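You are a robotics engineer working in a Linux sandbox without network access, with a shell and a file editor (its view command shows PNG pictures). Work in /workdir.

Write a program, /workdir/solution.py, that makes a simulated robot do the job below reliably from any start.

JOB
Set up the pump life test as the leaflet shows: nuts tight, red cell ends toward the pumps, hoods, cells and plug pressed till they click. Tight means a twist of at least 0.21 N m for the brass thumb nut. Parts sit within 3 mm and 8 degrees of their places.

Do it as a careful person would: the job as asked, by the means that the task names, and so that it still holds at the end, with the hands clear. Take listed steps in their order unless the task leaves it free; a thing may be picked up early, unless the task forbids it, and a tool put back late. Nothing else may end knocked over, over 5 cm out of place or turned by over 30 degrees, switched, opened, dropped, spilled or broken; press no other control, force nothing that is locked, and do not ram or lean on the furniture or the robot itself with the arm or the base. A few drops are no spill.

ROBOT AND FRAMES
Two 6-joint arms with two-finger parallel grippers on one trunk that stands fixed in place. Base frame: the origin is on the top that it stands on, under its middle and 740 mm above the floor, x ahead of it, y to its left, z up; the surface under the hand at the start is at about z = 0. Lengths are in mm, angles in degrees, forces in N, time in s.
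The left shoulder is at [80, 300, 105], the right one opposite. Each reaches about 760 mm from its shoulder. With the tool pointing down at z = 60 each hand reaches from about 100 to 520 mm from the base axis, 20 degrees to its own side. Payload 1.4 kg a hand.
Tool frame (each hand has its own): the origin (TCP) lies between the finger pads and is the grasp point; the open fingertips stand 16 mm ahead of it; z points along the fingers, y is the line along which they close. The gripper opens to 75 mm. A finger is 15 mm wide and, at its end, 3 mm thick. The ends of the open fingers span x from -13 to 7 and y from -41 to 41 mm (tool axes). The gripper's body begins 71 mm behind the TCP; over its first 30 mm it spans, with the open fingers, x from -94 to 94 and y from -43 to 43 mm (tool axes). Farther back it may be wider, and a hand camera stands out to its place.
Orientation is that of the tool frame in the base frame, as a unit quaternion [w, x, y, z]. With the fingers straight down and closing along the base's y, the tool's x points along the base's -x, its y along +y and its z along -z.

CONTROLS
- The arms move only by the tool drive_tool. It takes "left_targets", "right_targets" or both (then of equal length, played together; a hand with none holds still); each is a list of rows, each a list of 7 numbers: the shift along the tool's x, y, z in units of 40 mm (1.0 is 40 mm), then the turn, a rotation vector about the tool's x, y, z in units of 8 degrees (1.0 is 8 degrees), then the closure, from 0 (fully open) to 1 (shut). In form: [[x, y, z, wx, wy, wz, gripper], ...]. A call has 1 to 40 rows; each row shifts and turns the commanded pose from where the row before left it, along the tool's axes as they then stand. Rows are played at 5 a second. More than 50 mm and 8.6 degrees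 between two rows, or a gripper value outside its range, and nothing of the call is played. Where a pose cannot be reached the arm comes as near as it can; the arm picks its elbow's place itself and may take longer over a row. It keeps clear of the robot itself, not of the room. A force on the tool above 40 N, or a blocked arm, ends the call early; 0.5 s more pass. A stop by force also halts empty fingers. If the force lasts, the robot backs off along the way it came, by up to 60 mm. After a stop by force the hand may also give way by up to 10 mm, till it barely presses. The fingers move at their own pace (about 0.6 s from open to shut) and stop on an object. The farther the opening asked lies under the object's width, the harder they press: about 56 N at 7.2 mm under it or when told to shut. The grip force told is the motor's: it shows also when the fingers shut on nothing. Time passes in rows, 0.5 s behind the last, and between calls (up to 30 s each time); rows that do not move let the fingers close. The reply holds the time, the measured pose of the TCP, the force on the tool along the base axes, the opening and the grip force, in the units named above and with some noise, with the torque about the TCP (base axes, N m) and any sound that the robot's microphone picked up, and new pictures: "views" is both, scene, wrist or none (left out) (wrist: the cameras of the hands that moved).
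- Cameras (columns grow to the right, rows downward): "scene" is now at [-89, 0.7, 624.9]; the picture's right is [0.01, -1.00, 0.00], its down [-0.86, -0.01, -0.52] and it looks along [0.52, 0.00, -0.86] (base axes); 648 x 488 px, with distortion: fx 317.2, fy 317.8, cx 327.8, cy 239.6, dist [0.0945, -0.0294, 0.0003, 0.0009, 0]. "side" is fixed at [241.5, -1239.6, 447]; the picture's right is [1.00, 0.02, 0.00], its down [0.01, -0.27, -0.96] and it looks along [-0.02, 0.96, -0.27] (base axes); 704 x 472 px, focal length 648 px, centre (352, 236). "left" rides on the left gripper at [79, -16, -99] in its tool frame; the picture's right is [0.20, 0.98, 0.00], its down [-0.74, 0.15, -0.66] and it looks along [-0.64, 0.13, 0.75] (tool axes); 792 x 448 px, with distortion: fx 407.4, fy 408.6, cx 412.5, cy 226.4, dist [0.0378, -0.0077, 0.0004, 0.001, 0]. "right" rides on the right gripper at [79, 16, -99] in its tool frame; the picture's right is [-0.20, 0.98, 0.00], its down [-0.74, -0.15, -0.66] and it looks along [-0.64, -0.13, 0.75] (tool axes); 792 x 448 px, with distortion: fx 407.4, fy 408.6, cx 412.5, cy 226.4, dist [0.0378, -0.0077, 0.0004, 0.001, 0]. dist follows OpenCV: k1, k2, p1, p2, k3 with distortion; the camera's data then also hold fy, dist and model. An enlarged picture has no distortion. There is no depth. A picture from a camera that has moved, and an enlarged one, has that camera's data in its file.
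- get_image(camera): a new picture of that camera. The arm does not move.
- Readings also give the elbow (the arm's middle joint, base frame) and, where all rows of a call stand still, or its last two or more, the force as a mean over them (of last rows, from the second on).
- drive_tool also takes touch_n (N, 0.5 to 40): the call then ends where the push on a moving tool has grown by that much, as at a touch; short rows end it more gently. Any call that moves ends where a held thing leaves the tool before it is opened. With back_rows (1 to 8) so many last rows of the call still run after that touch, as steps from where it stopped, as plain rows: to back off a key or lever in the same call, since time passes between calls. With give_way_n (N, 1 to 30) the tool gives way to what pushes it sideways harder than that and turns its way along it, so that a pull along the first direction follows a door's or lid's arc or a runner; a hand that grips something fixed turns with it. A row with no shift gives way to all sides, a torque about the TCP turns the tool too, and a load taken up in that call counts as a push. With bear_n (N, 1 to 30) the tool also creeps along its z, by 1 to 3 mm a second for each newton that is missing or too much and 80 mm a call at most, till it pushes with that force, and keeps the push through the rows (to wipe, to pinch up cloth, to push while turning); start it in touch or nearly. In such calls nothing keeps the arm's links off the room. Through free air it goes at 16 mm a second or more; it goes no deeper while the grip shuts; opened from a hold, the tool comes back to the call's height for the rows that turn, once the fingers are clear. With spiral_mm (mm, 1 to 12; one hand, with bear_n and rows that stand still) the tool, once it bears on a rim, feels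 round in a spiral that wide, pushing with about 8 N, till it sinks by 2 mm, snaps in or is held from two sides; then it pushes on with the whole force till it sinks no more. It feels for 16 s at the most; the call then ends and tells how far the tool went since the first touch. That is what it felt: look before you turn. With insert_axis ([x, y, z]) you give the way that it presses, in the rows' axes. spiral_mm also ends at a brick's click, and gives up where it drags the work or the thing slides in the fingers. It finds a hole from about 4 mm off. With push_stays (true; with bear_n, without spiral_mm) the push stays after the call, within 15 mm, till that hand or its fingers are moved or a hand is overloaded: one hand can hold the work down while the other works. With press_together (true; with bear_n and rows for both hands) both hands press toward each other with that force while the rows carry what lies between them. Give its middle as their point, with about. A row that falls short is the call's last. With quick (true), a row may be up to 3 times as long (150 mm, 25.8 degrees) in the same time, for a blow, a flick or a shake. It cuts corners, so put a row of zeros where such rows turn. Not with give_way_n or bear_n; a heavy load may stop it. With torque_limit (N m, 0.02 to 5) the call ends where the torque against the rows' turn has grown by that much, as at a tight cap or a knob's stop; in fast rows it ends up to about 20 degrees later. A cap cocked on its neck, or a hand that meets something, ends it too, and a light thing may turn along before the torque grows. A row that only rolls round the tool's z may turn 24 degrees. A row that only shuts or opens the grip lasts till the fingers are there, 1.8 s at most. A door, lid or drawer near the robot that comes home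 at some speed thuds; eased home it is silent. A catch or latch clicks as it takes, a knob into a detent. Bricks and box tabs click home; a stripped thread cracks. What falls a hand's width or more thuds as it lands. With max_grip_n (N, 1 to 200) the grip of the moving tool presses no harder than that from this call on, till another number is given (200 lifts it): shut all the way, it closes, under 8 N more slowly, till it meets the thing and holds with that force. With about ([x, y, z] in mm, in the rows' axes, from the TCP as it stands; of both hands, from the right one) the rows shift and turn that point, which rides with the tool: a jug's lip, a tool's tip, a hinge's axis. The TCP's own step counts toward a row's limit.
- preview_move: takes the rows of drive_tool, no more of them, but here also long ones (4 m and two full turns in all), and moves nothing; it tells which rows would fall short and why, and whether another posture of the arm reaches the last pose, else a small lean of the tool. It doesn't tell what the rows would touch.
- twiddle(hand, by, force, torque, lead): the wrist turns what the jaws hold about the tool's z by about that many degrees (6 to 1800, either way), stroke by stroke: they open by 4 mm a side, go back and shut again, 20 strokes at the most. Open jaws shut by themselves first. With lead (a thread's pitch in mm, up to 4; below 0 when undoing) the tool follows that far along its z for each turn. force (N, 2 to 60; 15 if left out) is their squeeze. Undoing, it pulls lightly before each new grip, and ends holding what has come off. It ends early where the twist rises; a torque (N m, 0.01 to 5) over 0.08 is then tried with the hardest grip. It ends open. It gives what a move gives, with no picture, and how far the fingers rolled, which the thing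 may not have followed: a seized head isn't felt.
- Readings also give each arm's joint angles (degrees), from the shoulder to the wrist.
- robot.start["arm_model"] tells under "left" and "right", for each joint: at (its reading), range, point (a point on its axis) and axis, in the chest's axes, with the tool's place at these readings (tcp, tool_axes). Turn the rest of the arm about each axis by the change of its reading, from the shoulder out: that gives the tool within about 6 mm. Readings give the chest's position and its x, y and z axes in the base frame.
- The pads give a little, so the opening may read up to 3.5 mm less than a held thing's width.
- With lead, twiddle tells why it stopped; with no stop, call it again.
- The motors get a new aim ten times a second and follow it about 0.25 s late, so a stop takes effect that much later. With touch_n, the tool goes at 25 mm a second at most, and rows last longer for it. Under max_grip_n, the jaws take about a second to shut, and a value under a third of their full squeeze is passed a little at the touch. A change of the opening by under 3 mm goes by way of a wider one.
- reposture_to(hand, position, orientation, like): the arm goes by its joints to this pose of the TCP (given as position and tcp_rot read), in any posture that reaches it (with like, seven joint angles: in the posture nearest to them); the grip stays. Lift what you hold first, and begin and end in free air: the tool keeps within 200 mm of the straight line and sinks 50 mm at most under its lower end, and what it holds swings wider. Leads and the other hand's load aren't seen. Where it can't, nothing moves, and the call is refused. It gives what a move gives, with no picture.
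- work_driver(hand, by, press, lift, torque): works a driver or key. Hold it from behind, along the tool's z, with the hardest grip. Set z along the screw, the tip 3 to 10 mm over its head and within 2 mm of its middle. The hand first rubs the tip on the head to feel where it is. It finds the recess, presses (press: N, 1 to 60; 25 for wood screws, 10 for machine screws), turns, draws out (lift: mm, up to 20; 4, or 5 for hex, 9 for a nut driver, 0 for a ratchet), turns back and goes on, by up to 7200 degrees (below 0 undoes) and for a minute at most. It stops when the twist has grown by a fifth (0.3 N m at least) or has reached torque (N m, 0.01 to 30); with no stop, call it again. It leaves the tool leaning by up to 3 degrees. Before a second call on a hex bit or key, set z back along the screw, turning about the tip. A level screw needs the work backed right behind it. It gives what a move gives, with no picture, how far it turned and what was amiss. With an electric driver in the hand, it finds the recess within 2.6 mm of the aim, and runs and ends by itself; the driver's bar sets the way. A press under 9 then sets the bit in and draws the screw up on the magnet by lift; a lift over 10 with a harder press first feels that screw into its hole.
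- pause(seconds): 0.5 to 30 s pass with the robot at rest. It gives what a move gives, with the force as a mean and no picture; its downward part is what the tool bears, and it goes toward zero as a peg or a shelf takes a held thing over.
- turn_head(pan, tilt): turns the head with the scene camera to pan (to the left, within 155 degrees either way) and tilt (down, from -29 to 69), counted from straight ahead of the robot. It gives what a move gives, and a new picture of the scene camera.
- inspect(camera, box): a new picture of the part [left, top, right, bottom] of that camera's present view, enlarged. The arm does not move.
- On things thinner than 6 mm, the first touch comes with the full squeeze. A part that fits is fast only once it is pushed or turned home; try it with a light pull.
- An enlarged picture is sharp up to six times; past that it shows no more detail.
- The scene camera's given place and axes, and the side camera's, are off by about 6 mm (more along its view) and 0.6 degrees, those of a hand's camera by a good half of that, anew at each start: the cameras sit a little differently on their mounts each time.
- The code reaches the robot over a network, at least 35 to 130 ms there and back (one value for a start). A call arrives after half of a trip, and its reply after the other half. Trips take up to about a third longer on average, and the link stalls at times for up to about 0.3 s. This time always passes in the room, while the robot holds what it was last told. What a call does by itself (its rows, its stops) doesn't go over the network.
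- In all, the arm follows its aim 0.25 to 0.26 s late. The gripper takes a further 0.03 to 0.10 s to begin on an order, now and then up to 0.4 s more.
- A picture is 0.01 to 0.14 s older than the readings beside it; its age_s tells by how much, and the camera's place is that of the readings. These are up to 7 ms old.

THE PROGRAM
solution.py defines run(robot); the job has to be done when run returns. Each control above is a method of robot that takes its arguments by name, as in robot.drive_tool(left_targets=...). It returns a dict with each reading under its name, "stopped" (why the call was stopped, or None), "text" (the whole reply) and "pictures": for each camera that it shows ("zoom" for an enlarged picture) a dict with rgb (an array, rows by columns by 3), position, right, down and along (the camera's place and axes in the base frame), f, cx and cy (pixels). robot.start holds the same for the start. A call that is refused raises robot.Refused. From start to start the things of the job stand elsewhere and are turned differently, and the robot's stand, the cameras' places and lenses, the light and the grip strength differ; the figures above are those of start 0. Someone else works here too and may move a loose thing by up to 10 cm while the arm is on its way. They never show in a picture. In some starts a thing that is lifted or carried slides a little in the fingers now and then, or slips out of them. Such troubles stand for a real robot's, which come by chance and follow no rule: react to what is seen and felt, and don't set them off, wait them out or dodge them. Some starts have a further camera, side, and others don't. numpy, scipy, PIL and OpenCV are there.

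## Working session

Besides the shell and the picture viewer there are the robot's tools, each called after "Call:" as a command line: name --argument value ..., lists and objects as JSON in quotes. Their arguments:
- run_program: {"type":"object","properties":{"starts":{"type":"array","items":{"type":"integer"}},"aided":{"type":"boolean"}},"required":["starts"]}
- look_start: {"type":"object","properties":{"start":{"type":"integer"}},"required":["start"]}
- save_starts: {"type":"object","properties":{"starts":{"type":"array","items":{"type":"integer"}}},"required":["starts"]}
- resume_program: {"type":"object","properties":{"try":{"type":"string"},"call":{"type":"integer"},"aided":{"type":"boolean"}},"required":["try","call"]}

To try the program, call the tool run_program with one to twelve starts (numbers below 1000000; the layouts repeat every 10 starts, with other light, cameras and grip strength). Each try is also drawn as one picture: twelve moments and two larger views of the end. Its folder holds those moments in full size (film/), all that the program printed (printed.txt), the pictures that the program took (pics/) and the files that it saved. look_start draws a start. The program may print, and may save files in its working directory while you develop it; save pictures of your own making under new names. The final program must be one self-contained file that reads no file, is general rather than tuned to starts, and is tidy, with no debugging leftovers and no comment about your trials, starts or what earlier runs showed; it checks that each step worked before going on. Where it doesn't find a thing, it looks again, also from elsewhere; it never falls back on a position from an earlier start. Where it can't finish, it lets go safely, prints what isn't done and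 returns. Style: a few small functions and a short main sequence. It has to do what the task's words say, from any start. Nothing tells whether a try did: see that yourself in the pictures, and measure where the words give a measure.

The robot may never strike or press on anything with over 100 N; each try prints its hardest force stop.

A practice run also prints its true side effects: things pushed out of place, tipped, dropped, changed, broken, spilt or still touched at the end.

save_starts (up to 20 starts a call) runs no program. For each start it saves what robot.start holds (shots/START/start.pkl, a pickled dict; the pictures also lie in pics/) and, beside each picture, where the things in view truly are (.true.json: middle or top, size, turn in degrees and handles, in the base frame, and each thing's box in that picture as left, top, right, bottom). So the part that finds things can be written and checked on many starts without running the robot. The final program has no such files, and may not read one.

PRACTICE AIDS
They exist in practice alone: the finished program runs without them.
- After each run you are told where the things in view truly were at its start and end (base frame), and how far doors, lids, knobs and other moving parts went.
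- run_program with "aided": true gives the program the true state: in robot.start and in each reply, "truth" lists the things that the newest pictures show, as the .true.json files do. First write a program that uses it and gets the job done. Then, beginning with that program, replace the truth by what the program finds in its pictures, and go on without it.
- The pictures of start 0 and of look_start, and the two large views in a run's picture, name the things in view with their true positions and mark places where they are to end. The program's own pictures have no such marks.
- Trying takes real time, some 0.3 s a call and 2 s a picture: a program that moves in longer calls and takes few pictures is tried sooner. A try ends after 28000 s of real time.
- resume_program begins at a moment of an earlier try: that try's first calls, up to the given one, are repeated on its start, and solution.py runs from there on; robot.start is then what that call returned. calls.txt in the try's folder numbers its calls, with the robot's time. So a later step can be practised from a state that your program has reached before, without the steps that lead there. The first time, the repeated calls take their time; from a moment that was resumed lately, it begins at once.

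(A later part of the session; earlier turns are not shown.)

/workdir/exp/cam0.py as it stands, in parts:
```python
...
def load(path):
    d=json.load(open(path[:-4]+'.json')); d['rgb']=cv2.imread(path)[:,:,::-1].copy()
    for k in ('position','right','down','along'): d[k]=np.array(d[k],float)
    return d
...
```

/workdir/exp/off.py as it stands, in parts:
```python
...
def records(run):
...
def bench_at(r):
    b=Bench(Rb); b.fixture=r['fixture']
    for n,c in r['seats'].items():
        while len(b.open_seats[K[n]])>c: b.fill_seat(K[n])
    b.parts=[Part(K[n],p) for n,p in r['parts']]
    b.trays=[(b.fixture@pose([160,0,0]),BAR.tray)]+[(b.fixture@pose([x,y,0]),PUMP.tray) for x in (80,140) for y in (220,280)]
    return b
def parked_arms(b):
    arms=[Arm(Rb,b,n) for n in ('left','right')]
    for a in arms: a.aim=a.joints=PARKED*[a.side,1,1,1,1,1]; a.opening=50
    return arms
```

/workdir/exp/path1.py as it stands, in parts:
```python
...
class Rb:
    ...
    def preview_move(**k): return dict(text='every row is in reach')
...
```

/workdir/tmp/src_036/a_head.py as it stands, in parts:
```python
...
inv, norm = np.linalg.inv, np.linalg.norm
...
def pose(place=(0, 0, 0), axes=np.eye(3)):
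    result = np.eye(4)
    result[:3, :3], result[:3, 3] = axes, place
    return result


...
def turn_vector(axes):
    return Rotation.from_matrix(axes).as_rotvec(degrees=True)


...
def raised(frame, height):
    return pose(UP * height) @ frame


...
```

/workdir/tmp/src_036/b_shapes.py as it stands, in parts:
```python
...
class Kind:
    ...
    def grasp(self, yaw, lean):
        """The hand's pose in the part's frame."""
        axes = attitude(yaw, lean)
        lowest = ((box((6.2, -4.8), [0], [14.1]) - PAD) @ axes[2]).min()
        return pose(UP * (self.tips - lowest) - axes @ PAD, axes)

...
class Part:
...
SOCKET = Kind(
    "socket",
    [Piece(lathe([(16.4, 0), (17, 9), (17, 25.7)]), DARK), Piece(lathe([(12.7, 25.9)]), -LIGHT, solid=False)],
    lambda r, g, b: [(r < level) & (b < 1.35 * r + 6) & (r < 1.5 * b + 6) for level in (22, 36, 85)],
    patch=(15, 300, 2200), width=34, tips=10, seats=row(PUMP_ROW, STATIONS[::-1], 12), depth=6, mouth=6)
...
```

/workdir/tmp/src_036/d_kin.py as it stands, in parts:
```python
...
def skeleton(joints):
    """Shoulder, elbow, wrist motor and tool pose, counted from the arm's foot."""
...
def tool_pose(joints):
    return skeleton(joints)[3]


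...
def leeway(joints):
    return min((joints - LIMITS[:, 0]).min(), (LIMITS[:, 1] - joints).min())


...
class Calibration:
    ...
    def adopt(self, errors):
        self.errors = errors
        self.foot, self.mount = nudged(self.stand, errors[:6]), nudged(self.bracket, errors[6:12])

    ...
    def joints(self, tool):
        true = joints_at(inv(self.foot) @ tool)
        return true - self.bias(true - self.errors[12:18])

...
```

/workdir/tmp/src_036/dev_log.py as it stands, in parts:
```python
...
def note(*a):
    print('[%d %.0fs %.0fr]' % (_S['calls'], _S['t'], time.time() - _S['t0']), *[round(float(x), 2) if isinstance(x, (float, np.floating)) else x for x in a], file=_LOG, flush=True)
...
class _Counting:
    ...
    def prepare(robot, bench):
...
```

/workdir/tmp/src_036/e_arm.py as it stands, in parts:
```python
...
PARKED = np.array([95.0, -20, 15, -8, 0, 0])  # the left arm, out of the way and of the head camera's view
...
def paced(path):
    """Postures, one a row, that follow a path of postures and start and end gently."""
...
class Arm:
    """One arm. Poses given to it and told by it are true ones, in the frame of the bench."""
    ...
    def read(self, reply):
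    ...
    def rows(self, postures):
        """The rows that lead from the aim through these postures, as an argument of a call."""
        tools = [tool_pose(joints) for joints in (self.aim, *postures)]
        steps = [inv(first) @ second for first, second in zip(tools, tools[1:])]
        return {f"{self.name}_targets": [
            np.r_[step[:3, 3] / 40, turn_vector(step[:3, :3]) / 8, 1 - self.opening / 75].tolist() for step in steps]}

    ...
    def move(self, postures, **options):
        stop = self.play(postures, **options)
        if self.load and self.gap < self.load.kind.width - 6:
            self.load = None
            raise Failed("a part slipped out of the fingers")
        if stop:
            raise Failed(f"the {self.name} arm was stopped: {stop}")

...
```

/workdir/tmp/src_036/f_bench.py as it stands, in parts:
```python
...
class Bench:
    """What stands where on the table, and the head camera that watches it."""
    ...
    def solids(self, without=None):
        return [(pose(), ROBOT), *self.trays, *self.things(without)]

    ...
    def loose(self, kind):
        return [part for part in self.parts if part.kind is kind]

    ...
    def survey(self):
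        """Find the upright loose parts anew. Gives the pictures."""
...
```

View /workdir/runs/036_start274/film.png

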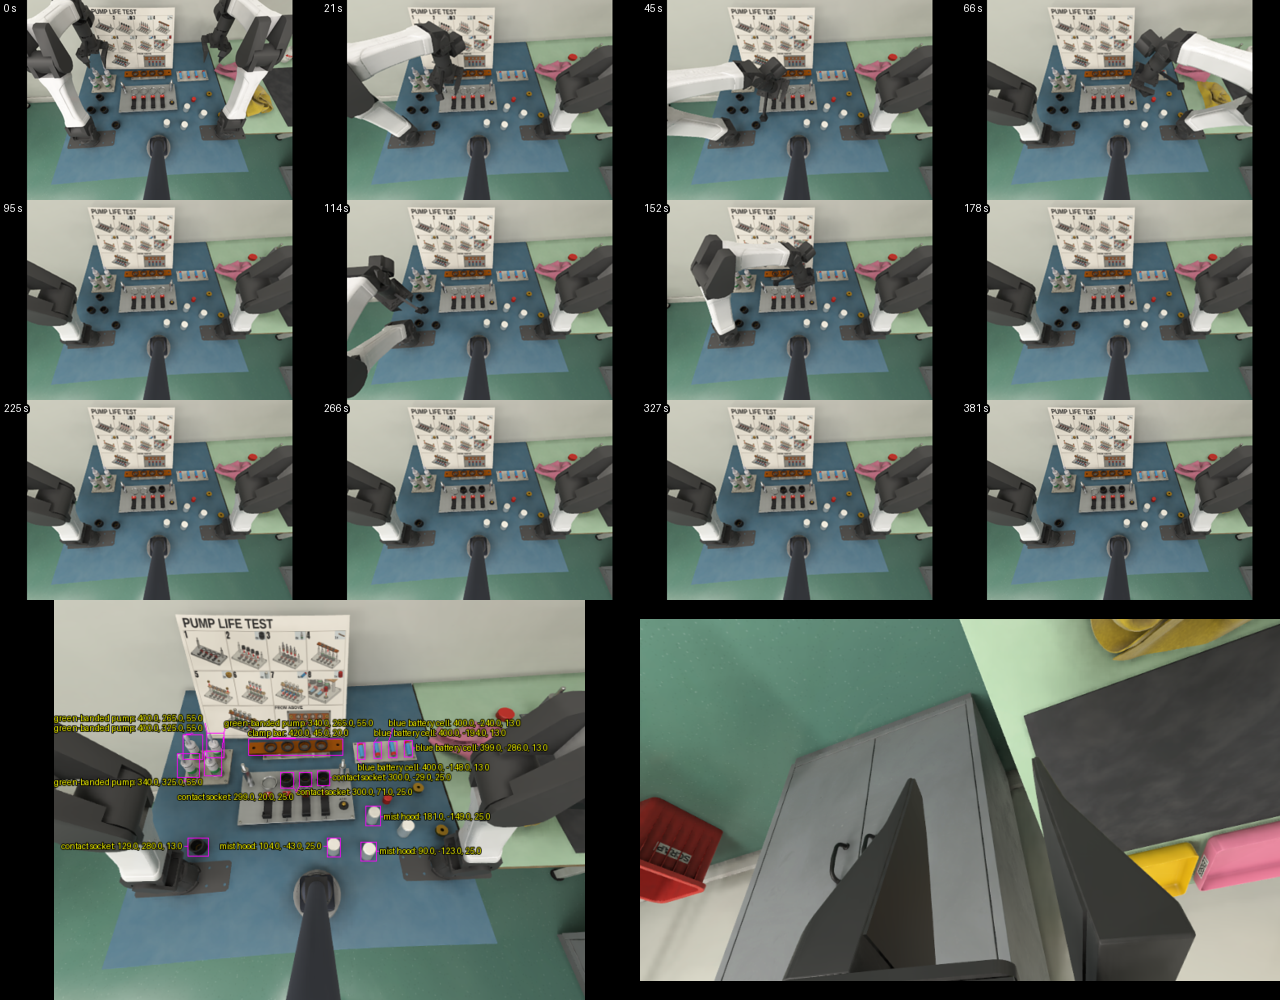

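```bash
cd /workdir && cat tools/build.py src/dev_log.py; cat exp/self4.py | head -60; grep -c preview runs/036_start274/calls.txt; tail -40 runs/036_start274/calls.txt | cut -c1-200
```

```text
#!/usr/bin/env python3
import sys, glob, pickle, base64
# build.py [final] [extra.py ...] [code=...] [runs/NNN_startS:call]
args=sys.argv[1:]; final='final' in args
s=''.join(open(f).read() for f in sorted(glob.glob('/workdir/src/[a-z]_*.py')))
def extra(a):
    if a.endswith('.py'): return open(a).read()
    if a.startswith('runs/'):
        run,call=a.split(':'); S=pickle.load(open(run+'/states.pkl','rb'))
        return 'STATE = %r\n'%base64.b64encode(pickle.dumps((int(call),S[int(call)])))
    return a+'\n'
if final: s=''.join(l for l in s.splitlines(True) if '#DEV' not in l).rstrip()+'\n'
else: s+=''.join(map(extra,args))+open('/workdir/src/dev_log.py').read()
compile(s,'solution.py','exec'); open('/workdir/solution.py','w').write(s); print(len(s.splitlines()),'lines')
import pickle, time, traceback
np.set_printoptions(precision=2, suppress=True, linewidth=250)
_LOG = open('log.txt', 'w'); _VIEWS = open('views.pkl', 'wb'); _S = dict(calls=0, t=0, t0=time.time())
def note(*a):
    print('[%d %.0fs %.0fr]' % (_S['calls'], _S['t'], time.time() - _S['t0']), *[round(float(x), 2) if isinstance(x, (float, np.floating)) else x for x in a], file=_LOG, flush=True)
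def note_reply(arm, r):
    _S['t'] = r.get('time_s', 0)
    extra = {k: v for k, v in r.items() if not k.startswith(('left_', 'right_', 'chest', 'head', 'time_s', 'text', 'pictures', 'arm_model', 'truth')) and 'joints allow' not in k and v is not None}
    if extra: note('   REPLY', extra, 'F', arm.force, 'M', arm.torque, 'gap', arm.gap)
    elif norm(arm.force) > 16: note('   force', arm.force)
_PENDING = []
def flush_views():
    for n, v, e in _PENDING: pickle.dump(dict(call=n, pose=v.pose, stated=v.stated, **e), _VIEWS)
    _VIEWS.flush(); _PENDING.clear()
def note_view(view, o):
    flush_views(); b = getattr(o, 'bench', o); view.call = _S['calls']
    _PENDING.append((_S['calls'], view, dict(balance=o.balance, name=getattr(o, 'name', 'zoom'), gap=getattr(o, 'gap', None), mount=o.model.mount if hasattr(o, 'model') else None, fixture=getattr(b, 'fixture', None), seats={k.name: len(v) for k, v in b.open_seats.items()},
        hold=getattr(o, 'hold', None), load=o.load.kind.name if getattr(o, 'load', None) else None, parts=[(p.kind.name, p.pose) for p in getattr(b, 'parts', [])])))
class _Counting:
    def __init__(s, r): s._r = r; s.start = r.start; s.Refused = r.Refused
    def __getattr__(s, n):
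        f = getattr(s._r, n)
        def g(**k):
            _S['calls'] += 1
            return f(**k)
        return g
_run = run
def run(robot):
    try: _run(_Counting(robot))
    except Exception: note('CRASH', traceback.format_exc())
    finally: flush_views(); note('END')
_STATES = {}
def old_bracket(side): return pose([78.9, -16.4 * side, -100.15], Rotation.from_matrix([[0.2028 * side, -0.7388, -0.6426], [0.9792, 0.153 * side, 0.1332 * side], [0, -0.6563, 0.7545]]).as_matrix())
def checkpoint(arms, bench):
    ov = bench.overview
    _STATES[_S['calls']] = dict(ov=dict(f=ov.f, centre=ov.centre, size=ov.size, pose=ov.pose, stated=ov.stated), b={k: getattr(bench, k) for k in ('balance', 'correction', 'fixture', 'last_held')}, trays=[(p, len(t)) for p, t in bench.trays],
        parts=[(p.kind.name, p.pose) for p in bench.parts], filled={k.name: len(k.seats) - len(bench.open_seats[k]) for k in KINDS},
        arms=[dict(errors=a.model.errors, bracket=a.model.bracket, a={k: getattr(a, k) for k in ('balance', 'drift', 'opening', 'aim', 'slack')}) for a in arms])
    pickle.dump(_STATES, open('states.pkl', 'wb'))
if 'STATE' in globals():
    _run0 = _run
    def _run(robot):
        st = dict(robot.start); st['pictures'] = dict.fromkeys(('scene', 'left', 'right'), dict(f=1, cx=1, cy=1, rgb=np.zeros((9, 9, 3), np.uint8), right=[1, 0, 0], down=[0, 1, 0], along=[0, 0, 1], position=[0, 0, 0]))
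        if 'left_position' not in st: st.update({k: v for k, v in robot.pause(seconds=0.5).items() if k != 'pictures'})
        robot.start = st; _run0(robot)
    def prepare(robot, bench):
        import base64
        call, s = pickle.loads(base64.b64decode(STATE)); _S['calls'] += call
        vars(bench.overview).update(s['ov']); vars(bench).update(s['b']); K = {k.name: k for k in KINDS}
        bench.trays = [(p, PUMP.tray if n == 2 else BAR.tray) for p, n in s.get('trays', [(bench.fixture @ pose([160, 0, 0]), 3)] + [(bench.fixture @ pose([x, y, 0]), 2) for x in (80, 140) for y in (220, 280)])]
        for n, c in s['filled'].items():
            for _ in range(c): bench.fill_seat(K[n])
        arms = [Arm(robot, bench, name) for name in ("left", "right")]
        for a, d in zip(arms, s['arms']): a.model.bracket = d.get('bracket', old_bracket(a.side)); a.model.adopt(d['errors']); vars(a).update(d['a'])
        return arms
exec(open('/workdir/exp/self3.py').read())
from scipy.optimize import minimize
R=[x for x in R if 'its end' not in x[4] and 'another posture' not in x[4]]
R+=[('own',75,None,np.array(q),'no clear posture') for q in ([-2.04,-28.17,53.18,-24.67,0.02,41.01],[-19,-28.79,56.51,-26.06,-0.21,32.02],[50.29,-2.1,47.27,-15.78,-7.45,17.68],[47.28,-1.2,46.51,-15.58,-6.6,16.01],[-19.25,-38.64,56.41,-24.52,5.92,34.42])]
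R+=[('other',75,None,np.array([-81.84,25.5,-5.84,-42.58,-2.25,1.72]),'no clear posture')]
ok=np.array([lab(x[4])==1 for x in R]); gap=np.array([x[1] for x in R],float); other=np.array([x[0]=='other' for x in R])
SK=[skeleton(x[3]) for x in R]; sh=np.array([s[0] for s in SK]); el=np.array([s[1] for s in SK]); T=np.array([s[3] for s in SK])
o=(np.array(skeleton(PARKED)[:2])+[0,600,0])*[1,-1,1]
foot=np.where(other[:,None],[0,-600.,0],0); sh=np.where(other[:,None],o[0],sh); el=np.where(other[:,None],o[1],el)
def seg(P,a,b):
    d=(b-a)[:,None]; v=P-a[:,None]; t=np.clip((v*d).sum(2)/(d*d).sum(2),0,1); return norm(v-t[...,None]*d,axis=2)
NF=4
p0=np.r_[np.array([(0,1.5,12,51),(-10,5,-25,54),(-45,7,-35,56),(-82,12,-54,62),(70,-17,-130,75),(-44,0,-200,88),(-10,40,-72,59),(-10,-40,-72,59),(-60,0,-85,60)],float).ravel(),[0,60,10, 0,0,8, 0,0,90]]
def marg(p,full=False):
    B=p[:-9].reshape(-1,4); c=p[-9:]
    F=B[None,:NF,:3]+np.array([0,.5,0])*gap[:,None,None]; loc=np.concatenate([F,F*[1,-1,1],np.broadcast_to(B[NF:,:3],(len(gap),len(B)-NF,3))],1)
    r=np.r_[B[:NF,3],B[:NF,3],B[NF:,3]]; P=np.einsum('nij,nkj->nki',T[:,:3,:3],loc)+T[:,None,:3,3]
    D=np.stack([seg(P,sh,el),seg(P,foot+UP*c[0],foot+UP*c[1])-c[2],seg(P,foot+[c[3],-c[8],c[4]],foot+[c[3],c[8],c[4]])+c[5]+20],1)-r-(other*c[6])[:,None,None]
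    D=D.reshape(len(gap),-1)
    return D if full else -np.log(np.exp(-D/1.0).sum(1))*1.0
def loss(p,w):
    m=marg(p); return (np.logaddexp(0,-np.where(ok,m,-m)/w)*np.where(ok,1,2)).sum()+((p-p0)**2).sum()/600
p=p0
for w in (6,3,1.5):
    p=minimize(loss,p,args=(w,),method='L-BFGS-B',options=dict(maxiter=120,maxfun=1e6)).x; m=marg(p,1).min(1)
    print(w,'missed refusals',np.sort(m[~ok])[-8:].round(1),'lost oks',(m[ok]<0).sum(),np.sort(m[ok])[:6].round(1))
print(p[:-9].reshape(-1,4).round(0),p[-9:].round(0)); D=marg(p,1); nb=D.shape[1]//3
print(sorted(collections.Counter((int(k//nb),int(k%nb)) for k in D[~ok].argmin(1)).items())); print('other missed',np.sort(m[~ok&other])[-8:].round(0))
pickle.dump(p,open('tmp/self.pkl','wb'))
239
368 360.1 s preview_move
369 361.1 s preview_move
370 361.5 s preview_move
371 362.1 s preview_move
372 362.4 s preview_move
373 362.9 s preview_move
374 363.2 s preview_move
375 363.5 s preview_move
376 364.3 s preview_move
377 364.6 s preview_move
378 364.9 s preview_move
379 365.4 s inspect
380 365.5 s inspect
381 365.7 s inspect
382 368.9 s preview_move
383 369.1 s preview_move
384 369.5 s preview_move
385 370.6 s preview_move
386 371.0 s preview_move
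387 371.6 s preview_move
388 371.9 s preview_move
389 372.4 s preview_move
390 372.7 s preview_move
391 373.0 s preview_move
392 373.7 s preview_move
393 374.0 s preview_move
394 374.3 s preview_move
395 375.1 s preview_move
396 375.3 s preview_move
397 375.7 s preview_move
398 376.9 s preview_move
399 377.2 s preview_move
400 377.8 s preview_move
401 378.1 s preview_move
402 378.6 s preview_move
403 378.9 s preview_move
404 379.1 s preview_move
405 379.8 s preview_move
406 380.2 s preview_move
407 380.4 s preview_move
```

```bash
cd /workdir && cat > exp/h_prev.py <<'EOF'
def _allows(self, way, further=()):
    postures = [*way[::-1 - len(way) // 34][::-1], *further]
    text = self.robot.preview_move(**self.rows(postures))["text"]
    if "fall short" in text: note("PREVIEW", len(postures), len(further), text.replace("\n", " ")[:700])
    return "fall short" not in text
Arm.allows = _allows
EOF
python3 tools/build.py exp/h_prev.py; cat exp/self3.py; cat exp/self2.py | head -40
```

```text
1850 lines
exec(open('/workdir/exp/off.py').read())
import re,collections
R=pickle.load(open('runs/016_start0/probe.pkl','rb'))+[('own',75,r,q,t) for f in glob.glob('runs/011_*/probe.pkl') for r,q,t in pickle.load(open(f,'rb')) for q in [q*[-1,1,1,1,-1,-1]] for r in [r*[1,1,-1,1]]]
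def lab(t): return 1 if 'every row' in t else 0 if 'no clear posture' in t else 2
if __name__=='__main__' and len(sys.argv)>1:
  print(collections.Counter((k,g,re.sub(r'[-\d.]+','#',t)[-110:]) for k,g,r,q,t in R))
  for gap in (75,38):
    S=[(r,lab(t)) for k,g,r,q,t in R if k=='own' and g==gap]; X=np.array([s[0] for s in S]); y=np.array([s[1] for s in S])
    print('gap',gap,'(max refused radius / min accepted radius)')
    for l0,l1 in ((-50,-35),(-35,-20),(-20,-5),(-5,10),(10,35)):
        print(l0,l1,end=': ')
        for y0,y1 in ((0,20),(20,50),(50,110)):
            for z0,z1 in ((0,35),(35,70),(70,100)):
                m=(X[:,3]>l0)&(X[:,3]<l1)&(abs(X[:,2])>y0)&(abs(X[:,2])<y1)&(X[:,1]>z0)&(X[:,1]<z1)
                print('%3.0f/%3.0f'%(X[m&(y!=1),0].max(initial=0),X[m&(y==1),0].min(initial=999)),end=' ')
            print(end='| ')
        print()
def run(robot):
    bench=Bench(robot); rng=np.random.default_rng()
    L,a=arms=[Arm(robot,bench,n) for n in ('left','right')]
    for m in arms:
        m.move(paced([m.aim]+[m.leaning(raised(m.hand,h)) for h in (15,30,50,70)]))
        m.move(paced([m.aim,PARKED*[m.side,1,1,1,1,1]]))
    def probe(m,q):
        step=inv(tool_pose(m.aim))@tool_pose(q)
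        return robot.preview_move(**{m.name+'_targets':[np.r_[step[:3,3]/40,turn_vector(step[:3,:3])/8,1-m.opening/75].tolist()]})['text']
    res=[]
    for gap in (75,38):
        L.opening=gap; L.move(paced([L.aim,np.array([0,-10,0,-20,0,0.])])); L.move([L.aim]*3)
        for k in range(450):
            while True:
                r=rng.uniform([65,5,-110,-50],[140,100,110,35])
                q=joints_at(pose([r[0],0,r[1]],attitude(r[2],r[3]))); q[0]+=rng.uniform(-60,40)
                if leeway(q)>1 and -10<L.balls(q,gap)[1]<45: break
            res.append(('own',gap,r,q,probe(L,q)))
    L.opening=75; L.move(paced([L.aim,np.array([-55,10,-25,-15,0,0.])]))
    for k in range(450):
        while True:
            r=rng.uniform([90,-330,10,-170,-30],[260,-60,120,10,40])
            q=joints_at(inv(L.model.stand)@pose(r[:3],attitude(r[3],r[4])))
            if leeway(q)>1 and -25<L.balls(q,gap)[1]<35: break
        res.append(('other',75,r,q,probe(L,q)))
    pickle.dump(res,open('probe.pkl','wb'))
```

Call:
run_program --starts '[274]'

```text
start 274: the program ran to its end; ended at 1609 s after 1167 calls; force stops 0; side effects: none; picture: runs/037_start274/film.png
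truly, at the start (base frame, mm): clamp bar middle [420.0, 45.0, 20.0], turned -90.0 degrees; contact socket middle [200.0, 329.0, 13.0], turned -85.0 degrees; green-banded pump middle [340.0, 325.0, 55.0], turned -90.0 degrees; contact socket middle [115.0, 199.0, 13.0], turned -104.0 degrees; green-banded pump middle [400.0, 325.0, 55.0], turned -20.0 degrees; contact socket middle [198.0, 267.0, 13.0], turned -125.0 degrees; green-banded pump middle [340.0, 265.0, 55.0], turned 50.0 degrees; contact socket middle [273.0, 301.0, 13.0], turned -91.0 degrees; green-banded pump middle [400.0, 265.0, 55.0], turned 120.0 degrees; blue battery cell middle [400.0, -148.0, 13.0], turned -90.0 degrees; mist hood middle [104.0, -43.0, 25.0], turned -104.0 degrees; blue battery cell middle [400.0, -194.0, 13.0], turned 90.0 degrees; mist hood middle [90.0, -123.0, 25.0], turned -95.0 degrees; blue battery cell middle [400.0, -240.0, 13.0], turned 90.0 degrees; mist hood middle [181.0, -149.0, 25.0], turned -62.0 degrees; blue battery cell middle [399.0, -286.0, 13.0], turned -91.0 degrees
truly, at the end (base frame, mm): clamp bar middle [299.0, 45.0, 86.0], turned -90.0 degrees; contact socket middle [300.0, 21.0, 25.0], turned 168.0 degrees; green-banded pump middle [299.0, 21.0, 65.0], turned -166.0 degrees; contact socket middle [299.0, 120.0, 25.0], turned -145.0 degrees; green-banded pump middle [299.0, 121.0, 65.0], turned -37.0 degrees; contact socket middle [299.0, 70.0, 25.0], turned 166.0 degrees; green-banded pump middle [299.0, -29.0, 65.0], turned 4.0 degrees; contact socket middle [299.0, -30.0, 25.0], turned 175.0 degrees; green-banded pump middle [299.0, 71.0, 65.0], turned 88.0 degrees; blue battery cell middle [224.0, 70.0, 22.0], turned -90.0 degrees; mist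 hood middle [299.0, 120.0, 111.0], turned -60.0 degrees; blue battery cell middle [224.0, -30.0, 22.0], turned -90.0 degrees; mist hood middle [299.0, 20.0, 111.0], turned -92.0 degrees; blue battery cell middle [224.0, 20.0, 22.0], turned -90.0 degrees; mist hood middle [299.0, 70.0, 111.0], turned -35.0 degrees; blue battery cell middle [224.0, 120.0, 22.0], turned -90.0 degrees
Trying again, as the socket is no longer where it was.
The pump life test is set up.
```

```bash
cd /workdir && grep -n -E "parts|MOVE|FAILED|may|PREVIEW" runs/037_start274/log.txt | cut -c1-420 | head -60
```

```text
2:[7 8s 10r] parts [('bar', 416, 52), ('socket', 195, 334), ('socket', 193, 272), ('hood', 178, -143), ('hood', 87, -118), ('socket', 267, 306), ('hood', 141, -218), ('hood', 101, -38), ('pump', 335, 271), ('pump', 395, 332), ('pump', 395, 272), ('socket', 110, 204), ('pump', 335, 331), ('nut', 262, -279), ('plug', 232, -191), ('nut', 137, -309), ('cell', 398, -141), ('cell', 397, -280), ('cell', 397, -233), ('cell',
25:[80 88s 72r] parts [('bar', 416, 52), ('socket', 195, 334), ('socket', 193, 272), ('hood', 178, -143), ('hood', 87, -118), ('hood', 141, -218), ('socket', 267, 306), ('hood', 101, -38), ('pump', 335, 271), ('pump', 395, 332), ('pump', 395, 272), ('pump', 334, 331), ('socket', 110, 204), ('plug', 232, -191), ('cell', 398, -141), ('nut', 137, -309), ('cell', 397, -280), ('nut', 262, -279), ('cell', 397, -233), ('cel
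26:[81 88s 73r] may left [191.65 331.3   25.4 ] [  7.25 -43.51  57.64 -34.05  11.94  37.19] True True
27:[82 88s 73r] may left [188.72 270.09  25.4 ] [-21.87 -42.58  57.15 -31.99  14.14  46.91] True True
28:[83 88s 74r] may right [190.84 266.71  25.24] [ 77.1   55.26 -48.64 -40.29  -2.54  -0.91] True True
29:[84 88s 74r] may left [262.96 303.81  25.4 ] [ -2.52 -25.09  50.5  -47.22   9.14  29.07] True True
30:[85 88s 74r] may left [108.67 204.23  24.1 ] [-53.95 -28.53  52.38 -26.86  -3.    31.28] True True
31:[86 88s 75r] PREVIEW 24 6 right hand would fall short: row 18, 19, 20, 21, 22, 23, 24 (row 18: the arm would meet the robot's body; short by 9.0 mm and 1.0 degrees; no clear posture reaches the last pose from here; it does with the tool turned by [-11.0, 22.0, 17.0] degrees about the base axes)
32:[86 88s 75r] may right [111.76 198.66  25.24] [ 80.63  34.12 -12.23 -51.66  16.46  31.08] True False
33:[87 88s 75r] PREVIEW 24 6 right hand would fall short: row 18, 19, 21, 22, 23, 24 (row 18: the arm would meet the robot's body; short by 9.0 mm and 0.0 degrees; no clear posture reaches the last pose from here; it does with the tool turned by [-10.0, 20.0, 20.0] degrees about the base axes)
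34:[87 88s 75r] may right [112.12 197.8   24.79] [ 79.03  28.67  -0.32 -65.26  20.95  29.99] True False
35:[88 88s 76r] PREVIEW 24 6 right hand would fall short: row 19, 21, 23 (row 19: the arm would meet the robot's body; short by 9.0 mm and 2.0 degrees; another posture of the arm reaches the last pose)
36:[88 88s 76r] may right [113.6  198.66  24.79] [ 77.04  33.21  -8.49 -54.65  30.02  46.11] True False
37:[88 88s 76r] MOVE socket left True 1.57 [266.72 305.88   0.  ] [296.81 -23.9   12.  ] lean 22.0
41:[92 98s 80r] FAILED the socket is no longer where it was ['fit_all', 'carry_out', 'take', 'refind']
46:[100 107s 88r] parts [('bar', 416, 52), ('socket', 195, 334), ('socket', 193, 272), ('socket', 257, 252), ('hood', 178, -143), ('hood', 87, -118), ('hood', 141, -218), ('hood', 101, -38), ('pump', 335, 271), ('pump', 395, 332), ('pump', 395, 272), ('socket', 110, 204), ('pump', 334, 331), ('nut', 262, -279), ('plug', 232, -191), ('cell', 398, -141), ('nut', 137, -309), ('cell', 397, -280), ('cell', 397, -233), ('c
47:[101 107s 89r] may left [193.12 331.97  25.08] [ 16.16 -33.17  53.4  -31.57   6.45  42.78] True True
48:[102 107s 89r] may left [188.49 270.59  25.4 ] [-20.62 -44.2   57.77 -33.37  11.7   38.04] True True
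49:[103 107s 90r] may right [191.54 266.52  25.24] [ 76.32  55.18 -48.44 -40.48   1.81   5.99] True True
50:[104 107s 90r] may left [252.73 250.97  25.4 ] [-18.01 -26.45  51.24 -47.44   7.41  24.92] True True
51:[105 107s 91r] may right [254.95 246.39  25.24] [ 70.16  54.69 -47.28 -41.04  -0.75   1.95] True True
52:[106 107s 91r] PREVIEW 25 6 left hand would fall short: row 24 (row 24: the arm would meet the robot's body; short by 4.0 mm and 3.0 degrees; no clear posture reaches the last pose from here; it does with the tool turned by [8.0, 13.0, -1.0] degrees about the base axes)
53:[106 107s 91r] may left [107.18 205.32  25.08] [-64.43 -40.86  55.96 -28.34   3.67  32.93] True False
54:[107 107s 91r] may left [108.77 204.38  24.1 ] [-56.15 -27.72  51.96 -27.29  -3.02  25.07] True True
55:[108 107s 92r] PREVIEW 24 6 right hand would fall short: row 18, 19, 21, 22, 23, 24 (row 18: the arm would meet the robot's body; short by 6.0 mm and 0.0 degrees; no clear posture reaches the last pose from here; it does with the tool turned by [-7.0, 10.0, 9.0] degrees about the base axes)
56:[108 107s 92r] may right [112.38 198.97  25.24] [ 79.97  35.58 -14.86 -48.38  19.78  37.91] True False
57:[109 107s 92r] PREVIEW 23 6 right hand would fall short: row 17, 18, 19, 20, 21, 22, 23 (row 17: the arm would meet the robot's body; short by 11.0 mm and 0.0 degrees; no clear posture reaches the last pose from here)
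58:[109 107s 92r] may right [111.25 197.52  24.79] [ 80.38  27.02   2.62 -69.11  15.09  21.68] True False
59:[110 107s 93r] PREVIEW 24 6 right hand would fall short: row 18, 19, 21, 22, 23, 24 (row 18: the arm would meet the robot's body; short by 7.0 mm and 0.0 degrees; no clear posture reaches the last pose from here; it does with the tool turned by [-13.0, 1.0, 7.0] degrees about the base axes)
60:[110 107s 93r] may right [112.83 198.15  24.79] [ 78.08  30.4   -3.42 -61.21  25.18  36.83] True False
61:[111 107s 93r] PREVIEW 24 6 right hand would fall short: row 19, 21, 23 (row 19: the arm would meet the robot's body; short by 3.0 mm and 1.0 degrees; another posture of the arm reaches the last pose)
62:[111 107s 93r] may right [114.2  199.18  24.79] [ 76.36  35.94 -13.44 -48.39  33.27  53.82] True False
63:[111 107s 93r] MOVE socket left True 1.21 [256.98 251.63   0.  ] [296.81 -23.9   12.  ] lean 22.0
91:[138 153s 123r] parts [('bar', 416, 52), ('socket', 193, 272), ('socket', 195, 334), ('hood', 178, -143), ('hood', 87, -118), ('hood', 141, -218), ('hood', 101, -38), ('pump', 335, 271), ('pump', 395, 332), ('pump', 395, 272), ('socket', 110, 204), ('pump', 334, 331), ('nut', 262, -279), ('plug', 232, -191), ('cell', 398, -141), ('cell', 397, -280), ('nut', 137, -309), ('cell', 397, -233), ('cell', 397, -187)]
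92:[139 153s 124r] may left [188.73 270.11  25.4 ] [-21.85 -42.6   57.16 -32.02  14.11  46.77] True True
93:[140 153s 124r] may right [190.85 266.73  25.24] [ 77.11  55.27 -48.67 -40.27  -2.6   -1.01] True True
94:[141 153s 124r] may left [191.79 331.18  25.4 ] [  6.84 -43.03  57.46 -33.64  12.76  39.97] True True
95:[142 153s 125r] may left [107.2  205.34  25.08] [-64.45 -40.87  55.96 -28.38   3.6   32.55] True True
96:[143 153s 125r] PREVIEW 24 6 right hand would fall short: row 18, 19, 20, 21, 22, 23, 24 (row 18: the arm would meet the robot's body; short by 6.0 mm and 0.0 degrees; no clear posture reaches the last pose from here; it does with the tool turned by [-7.0, 10.0, 8.0] degrees about the base axes)
97:[143 153s 125r] may right [112.35 198.95  25.24] [ 80.01  35.48 -14.69 -48.59  19.58  37.5 ] True False
98:[144 153s 126r] PREVIEW 24 6 right hand would fall short: row 18, 19, 21, 22, 23, 24 (row 18: the arm would meet the robot's body; short by 7.0 mm and 0.0 degrees; no clear posture reaches the last pose from here; it does with the tool turned by [-6.0, 9.0, 10.0] degrees about the base axes)
99:[144 153s 126r] may right [112.8  198.13  24.79] [ 78.13  30.29  -3.22 -61.48  24.94  36.41] True False
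100:[145 153s 126r] PREVIEW 23 6 right hand would fall short: row 17, 18, 19, 20, 21, 22, 23 (row 17: the arm would meet the robot's body; short by 11.0 mm and 0.0 degrees; no clear posture reaches the last pose from here)
101:[145 153s 126r] may right [111.21 197.51  24.79] [ 80.44  26.96   2.73 -69.25  14.81  21.3 ] True False
102:[146 153s 126r] PREVIEW 24 6 right hand would fall short: row 19, 21, 23 (row 19: the arm would meet the robot's body; short by 3.0 mm and 1.0 degrees; another posture of the arm reaches the last pose)
103:[146 153s 126r] may right [114.18 199.15  24.79] [ 76.4   35.77 -13.12 -48.79  33.09  53.35] True False
104:[146 153s 126r] MOVE socket left True 1.0 [194.59 334.44   0.  ] [296.5  26.1  12. ] lean 22.0
130:[173 198s 162r] parts [('bar', 416, 52), ('socket', 193, 272), ('hood', 178, -143), ('hood', 87, -118), ('hood', 141, -218), ('hood', 101, -38), ('pump', 335, 271), ('pump', 395, 332), ('pump', 395, 272), ('pump', 334, 331), ('socket', 110, 204), ('nut', 262, -279), ('plug', 232, -191), ('nut', 137, -309), ('cell', 398, -141), ('cell', 397, -280), ('cell', 397, -187), ('cell', 397, -233)]
131:[174 198s 163r] may left [188.67 270.15  25.4 ] [-21.72 -42.81  57.24 -32.19  13.84  45.74] True True
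132:[175 198s 164r] may right [190.73 266.74  25.24] [ 77.21  55.33 -48.78 -40.17  -3.13  -1.86] True True
133:[176 198s 164r] may left [108.67 204.22  24.1 ] [-53.8  -28.59  52.41 -26.83  -3.    31.69] True True
134:[177 198s 165r] PREVIEW 24 6 right hand would fall short: row 18, 19, 20, 21, 22, 23, 24 (row 18: the arm would meet the robot's body; short by 9.0 mm and 1.0 degrees; no clear posture reaches the last pose from here; it does with the tool turned by [-11.0, 22.0, 17.0] degrees about the base axes)
135:[177 198s 165r] may right [111.82 198.69  25.24] [ 80.57  34.23 -12.44 -51.41  16.75  31.66] True False
136:[178 198s 165r] PREVIEW 24 6 right hand would fall short: row 18, 19, 21, 22, 23, 24 (row 18: the arm would meet the robot's body; short by 9.0 mm and 0.0 degrees; no clear posture reaches the last pose from here; it does with the tool turned by [-10.0, 20.0, 20.0] degrees about the base axes)
137:[178 198s 165r] may right [112.18 197.83  24.79] [ 78.94  28.81  -0.56 -64.95  21.32  30.56] True False
138:[179 198s 166r] PREVIEW 24 6 right hand would fall short: row 19, 21, 23 (row 19: the arm would meet the robot's body; short by 9.0 mm and 2.0 degrees; another posture of the arm reaches the last pose)
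139:[179 198s 166r] may right [113.65 198.71  24.79] [ 76.97  33.42  -8.87 -54.16  30.32  46.75] True False
140:[179 198s 166r] MOVE socket left True 1.27 [192.52 272.07   0.  ] [296.19  76.1   12.  ] lean 22.0
167:[206 240s 199r] parts [('bar', 416, 52), ('hood', 178, -143), ('hood', 87, -118), ('hood', 141, -218), ('hood', 101, -38), ('pump', 335, 271), ('pump', 395, 332), ('pump', 395, 272), ('pump', 334, 331), ('socket', 110, 204), ('nut', 262, -279), ('plug', 232, -191), ('nut', 137, -309), ('cell', 398, -141), ('cell', 397, -280), ('cell', 397, -187), ('cell', 397, -233)]
168:[207 240s 200r] may left [107.2  205.35  25.08] [-64.49 -40.89  55.97 -28.46   3.47  31.81] True True
```

```bash
cd /workdir && python3 -c "
import pickle
S=pickle.load(open('runs/037_start274/states.pkl','rb'))
for k in list(S)[:7]: print(k,S[k]['filled'])
for a in S[min(S)]['arms']: print(a['errors'].round(1))
"; cat > exp/foot2.py <<'EOF'
exec(open('/workdir/exp/off.py').read())
R=records('runs/037_start274'); r=[r for r in R if r['call']==205][0]; b=bench_at(r); arms=parked_arms(b)
S=pickle.load(open('runs/037_start274/states.pkl','rb')); s=S[min(S)]
for a,d in zip(arms,s['arms']): a.model.bracket=d['bracket']; a.model.adopt(d['errors'])
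b.parts=[p for p in b.parts if p.kind is not SOCKET]; p=Part(SOCKET,pose([124,285,0])); b.parts.append(p); k=SOCKET
print(b.open_seats[SOCKET].__len__(), arms[0].model.foot[:3,3])
for a,leans,yaws in ((arms[0],(-15,-22,-28,-32,-36,-40,-45,-50,-55,-60),range(-105,120,20)),(arms[1],(32,40,46,50,55,60,66),range(45,135,10))):
  print(a.name,list(yaws))
  for lean in leans:
    line='%4d '%lean
    for yaw in yaws:
        h=pose(p.pose[:3,3])@k.grasp(yaw,lean); way=[a.model.joints(raised(h,z)) for z in (0,12,24)]
        room=a.room(way,42,b.solids(p),table=-4).min(0)
        line+='|L%3.0f R%3.0f S%3.0f'%(min(map(leeway,way)),room[:-1].min(),room[-1])
    print(line)
EOF
python3 exp/foot2.py
```

```text
77 {'socket': 0, 'pump': 0, 'bar': 0, 'nut': 0, 'hood': 0, 'cell': 0, 'plug': 0}
97 {'socket': 0, 'pump': 0, 'bar': 0, 'nut': 0, 'hood': 0, 'cell': 0, 'plug': 0}
135 {'socket': 1, 'pump': 0, 'bar': 0, 'nut': 0, 'hood': 0, 'cell': 0, 'plug': 0}
170 {'socket': 2, 'pump': 0, 'bar': 0, 'nut': 0, 'hood': 0, 'cell': 0, 'plug': 0}
203 {'socket': 3, 'pump': 0, 'bar': 0, 'nut': 0, 'hood': 0, 'cell': 0, 'plug': 0}
242 {'socket': 4, 'pump': 0, 'bar': 0, 'nut': 0, 'hood': 0, 'cell': 0, 'plug': 0}
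270 {'socket': 4, 'pump': 1, 'bar': 0, 'nut': 0, 'hood': 0, 'cell': 0, 'plug': 0}
[10.5  2.4 -2.7  0.1 -1.  -0.   3.1 -1.2 -3.1  0.   0.1  0.  -0.2  0.
  0.5  2.7  2.1  0.6  0.   0.1 -0.  -0.1  0.2  0. ]
[ 0.9  1.1 -1.6 -0.2 -1.2 -0.   4.   1.   1.4  0.2  0.2  0.1 -0.1  0.7
 -0.3  0.3  1.1 -3.6  0.  -0.1 -0.  -0.2  0.1  0. ]
1 [ 70.54 302.37  -2.7 ]
left [-105, -85, -65, -45, -25, -5, 15, 35, 55, 75, 95, 115]
 -15 |L 14 R-11 S-39|L 16 R -5 S-33|L 17 R  4 S-44|L 17 R  6 S-51|L 18 R 11 S-48|L 18 R 10 S-37|L 17 R 11 S-23|L 17 R  4 S-15|L 15 R -3 S-27|L 13 R-11 S-42|L 10 R-17 S-47|L  6 R-24 S-40
 -22 |L 15 R-13 S-33|L 16 R -1 S-37|L 17 R  3 S-42|L 17 R  6 S-43|L 17 R  8 S-39|L 17 R -9 S-30|L 17 R -5 S-21|L 16 R  4 S-12|L 16 R  1 S-21|L 14 R-11 S-37|L 12 R-16 S-44|L  8 R-25 S-40
 -28 |L 15 R-10 S-35|L 16 R  1 S-37|L 16 R  3 S-38|L 16 R -9 S-36|L 16 R-11 S-31|L 16 R-21 S-25|L 16 R-17 S-17|L 16 R  4 S-10|L 16 R  1 S-19|L 15 R -7 S-32|L 13 R-17 S-42|L 10 R-26 S-42
 -32 |L 16 R -8 S-37|L 16 R  1 S-37|L 16 R  2 S-35|L 15 R-17 S-32|L 15 R-19 S-26|L 15 R-27 S-21|L 15 R-24 S-15|L 16 R  4 S -9|L 16 R  1 S-17|L 15 R -6 S-28|L 14 R-19 S-41|L 11 R-29 S-44
 -36 |L 16 R -6 S-38|L 16 R -3 S-35|L 15 R -5 S-31|L 15 R-18 S-27|L 14 R-23 S-22|L 14 R-33 S-16|L 15 R-30 S-12|L 15 R  4 S -8|L 16 R  1 S-15|L 16 R -4 S-24|L 15 R-19 S-38|L 13 R-30 S-44
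 -40 |L 16 R -7 S-38|L 15 R -3 S-33|L 15 R -7 S-28|L 14 R-18 S-22|L 14 R-24 S-17|L 14 R-37 S-13|L 14 R-35 S -9|L 15 R  4 S -6|L 15 R  1 S-13|L 16 R -3 S-20|L 15 R-17 S-35|L 14 R-28 S-43
 -45 |L 16 R -8 S-37|L 15 R-11 S-29|L 14 R-12 S-23|L 13 R-17 S-17|L 12 R-25 S-12|L 12 R-45 S -8|L 13 R-44 S -5|L 14 R -5 S -4|L 15 R -5 S-10|L 16 R -5 S-15|L 16 R-17 S-30|L 16 R-28 S-39
 -50 |L 16 R-14 S-35|L 14 R-14 S-25|L 13 R-26 S-18|L 12 R-29 S-12|L 11 R-25 S -7|L 11 R-48 S -4|L 12 R-47 S -2|L 13 R-14 S -1|L 15 R-14 S -7|L 16 R-14 S-13|L 17 R-14 S-25|L 17 R-32 S-34
 -55 |L 15 R-23 S-32|L 14 R-23 S-22|L 12 R-32 S-14|L 10 R-31 S -8|L 10 R-31 S -4|L 10 R-49 S -1|L 11 R-48 S  1|L 12 R-23 S  1|L 14 R-23 S -4|L 16 R-23 S-10|L 17 R-23 S-19|L 18 R-31 S-28
 -60 |L 15 R-33 S-29|L 13 R-33 S-19|L 11 R-49 S-11|L  9 R-49 S -5|L  8 R-47 S -1|L  9 R-49 S  2|L  9 R-48 S  3|L 11 R-33 S  2|L 13 R-33 S -1|L 16 R-33 S -8|L 18 R-33 S-15|L 19 R-33 S-26
right [45, 55, 65, 75, 85, 95, 105, 115, 125]
  32 |L-21 R-19 S-62|L-12 R-16 S-59|L -0 R-16 S-48|L  4 R-12 S-51|L  6 R-10 S-61|L  4 R -7 S-68|L -2 R -5 S-73|L-21 R -3 S-69|L-21 R -4 S-50
  40 |L 10 R-21 S-57|L 20 R-21 S-45|L 25 R-13 S-50|L 28 R-11 S-58|L 29 R -7 S-63|L 28 R -3 S-67|L 24 R -1 S-64|L 18 R -1 S-57|L  7 R -0 S-49
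  46 |L 24 R-25 S-50|L 32 R-18 S-49|L 37 R-13 S-56|L 40 R -9 S-61|L 41 R -5 S-64|L 40 R -1 S-61|L 36 R -1 S-55|L 31 R  0 S-48|L 21 R  1 S-39
  50 |L 31 R-27 S-47|L 39 R-16 S-54|L 44 R-13 S-59|L 47 R -8 S-63|L 48 R -3 S-62|L 47 R -1 S-56|L 43 R  0 S-49|L 38 R -3 S-41|L 28 R -3 S-33
  55 |L 39 R-25 S-54|L 47 R-16 S-59|L 52 R-12 S-63|L 55 R -7 S-62|L 55 R -2 S-56|L 54 R -0 S-49|L 51 R -0 S-41|L 45 R-13 S-33|L 36 R-16 S-24
  60 |L 45 R-23 S-61|L 53 R-19 S-64|L 58 R-13 S-63|L 61 R-13 S-57|L 62 R-13 S-49|L 61 R-13 S-41|L 57 R-13 S-32|L 52 R-13 S-24|L 43 R-21 S-16
  66 |L 44 R-28 S-68|L 54 R-28 S-65|L 59 R-28 S-58|L 60 R-28 S-49|L 59 R-28 S-40|L 60 R-28 S-31|L 63 R-28 S-22|L 52 R-28 S-13|L 42 R-28 S -5
```

```bash
cd /workdir && cat > exp/h_probe.py <<'EOF'
def run(robot):
    bench = Bench(robot); L, R = arms = prepare(robot, bench)
    bench.survey(); p = bench.loose(SOCKET)[0]; note('socket', p.pose[:3, 3], L.joints, R.joints)
    def probe(m, q):
        step = inv(tool_pose(m.aim)) @ tool_pose(q)
        t = robot.preview_move(**{m.name + '_targets': [np.r_[step[:3, 3] / 40, turn_vector(step[:3, :3]) / 8, 1 - m.opening / 75].tolist()]})['text']
        return 'OK' if 'every row' in t else 'no' if 'no clear posture' in t else 'an' if 'another posture' in t else '??'
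    def table(a, place, leans, yaws):
        note(a.name, place, list(yaws))
        for lean in leans:
            line = '%4d ' % lean
            for yaw in yaws:
                q = a.model.joints(pose(place) @ SOCKET.grasp(yaw, lean))
                room = a.room([q], 42, bench.solids(p), table=-4).min(0)
                line += '|R%3.0f S%3.0f %s' % (room[:-1].min(), room[-1], probe(a, q) if leeway(q) > 0 else '--')
            note(line)
    L.opening = 44; L.move(paced([L.aim, np.array([0, -10, 20, -20, 0, 0.])])); L.move([L.aim] * 3)
    table(L, p.pose[:3, 3], (-22, -32, -40, -45, -50), range(5, 70, 10))
    away = np.array([140, 0, -5, -8, 0, 0.])
    L.move(paced([L.aim, PARKED, away]))
    R.other_arm = (np.array(skeleton(away)[:2]) + [0, 600, 0])
    R.opening = 44; R.move(paced([R.aim, np.array([-30, -10, 0, -20, 0, 0.]), np.array([55, 10, -25, -15, 0, 0.])])); R.move([R.aim] * 3)
    for place in (p.pose[:3, 3], [112, 300, 0], [120, 340, 0], [110, 250, 0]):
        table(R, place, (32, 40, 46, 52), range(75, 135, 10))
    robot.get_image(camera='scene')
EOF
python3 tools/build.py exp/h_probe.py runs/037_start274:203
```

```text
1870 lines
```

Call:
resume_program --try "runs/036_start274" --call 381

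```text
start 274: the program ran to its end; ended at 398 s after 118 calls; force stops 0; side effects: none; picture: runs/038_start274/film.png
truly, at the start (base frame, mm): clamp bar middle [420.0, 45.0, 20.0], turned -90.0 degrees; contact socket middle [200.0, 329.0, 13.0], turned -85.0 degrees; green-banded pump middle [340.0, 325.0, 55.0], turned -90.0 degrees; contact socket middle [115.0, 199.0, 13.0], turned -104.0 degrees; green-banded pump middle [400.0, 325.0, 55.0], turned -20.0 degrees; contact socket middle [198.0, 267.0, 13.0], turned -125.0 degrees; green-banded pump middle [340.0, 265.0, 55.0], turned 50.0 degrees; contact socket middle [273.0, 301.0, 13.0], turned -91.0 degrees; green-banded pump middle [400.0, 265.0, 55.0], turned 120.0 degrees; blue battery cell middle [400.0, -148.0, 13.0], turned -90.0 degrees; mist hood middle [104.0, -43.0, 25.0], turned -104.0 degrees; blue battery cell middle [400.0, -194.0, 13.0], turned 90.0 degrees; mist hood middle [90.0, -123.0, 25.0], turned -95.0 degrees; blue battery cell middle [400.0, -240.0, 13.0], turned 90.0 degrees; mist hood middle [181.0, -149.0, 25.0], turned -62.0 degrees; blue battery cell middle [399.0, -286.0, 13.0], turned -91.0 degrees
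truly, at the end (base frame, mm): clamp bar middle [420.0, 45.0, 20.0], turned -90.0 degrees; contact socket middle [129.0, 280.0, 13.0], turned -90.0 degrees; green-banded pump middle [340.0, 325.0, 55.0], turned -90.0 degrees; contact socket middle [300.0, 71.0, 25.0], turned -133.0 degrees; green-banded pump middle [400.0, 325.0, 55.0], turned -20.0 degrees; contact socket middle [299.0, 20.0, 25.0], turned 148.0 degrees; green-banded pump middle [340.0, 265.0, 55.0], turned 50.0 degrees; contact socket middle [300.0, -29.0, 25.0], turned 150.0 degrees; green-banded pump middle [400.0, 265.0, 55.0], turned 120.0 degrees; blue battery cell middle [400.0, -148.0, 13.0], turned -90.0 degrees; mist hood middle [104.0, -43.0, 25.0], turned -104.0 degrees; blue battery cell middle [400.0, -194.0, 13.0], turned 90.0 degrees; mist hood middle [90.0, -123.0, 25.0], turned -95.0 degrees; blue battery cell middle [400.0, -240.0, 13.0], turned 90.0 degrees; mist hood middle [181.0, -149.0, 25.0], turned -62.0 degrees; blue battery cell middle [399.0, -286.0, 13.0], turned -91.0 degrees
```

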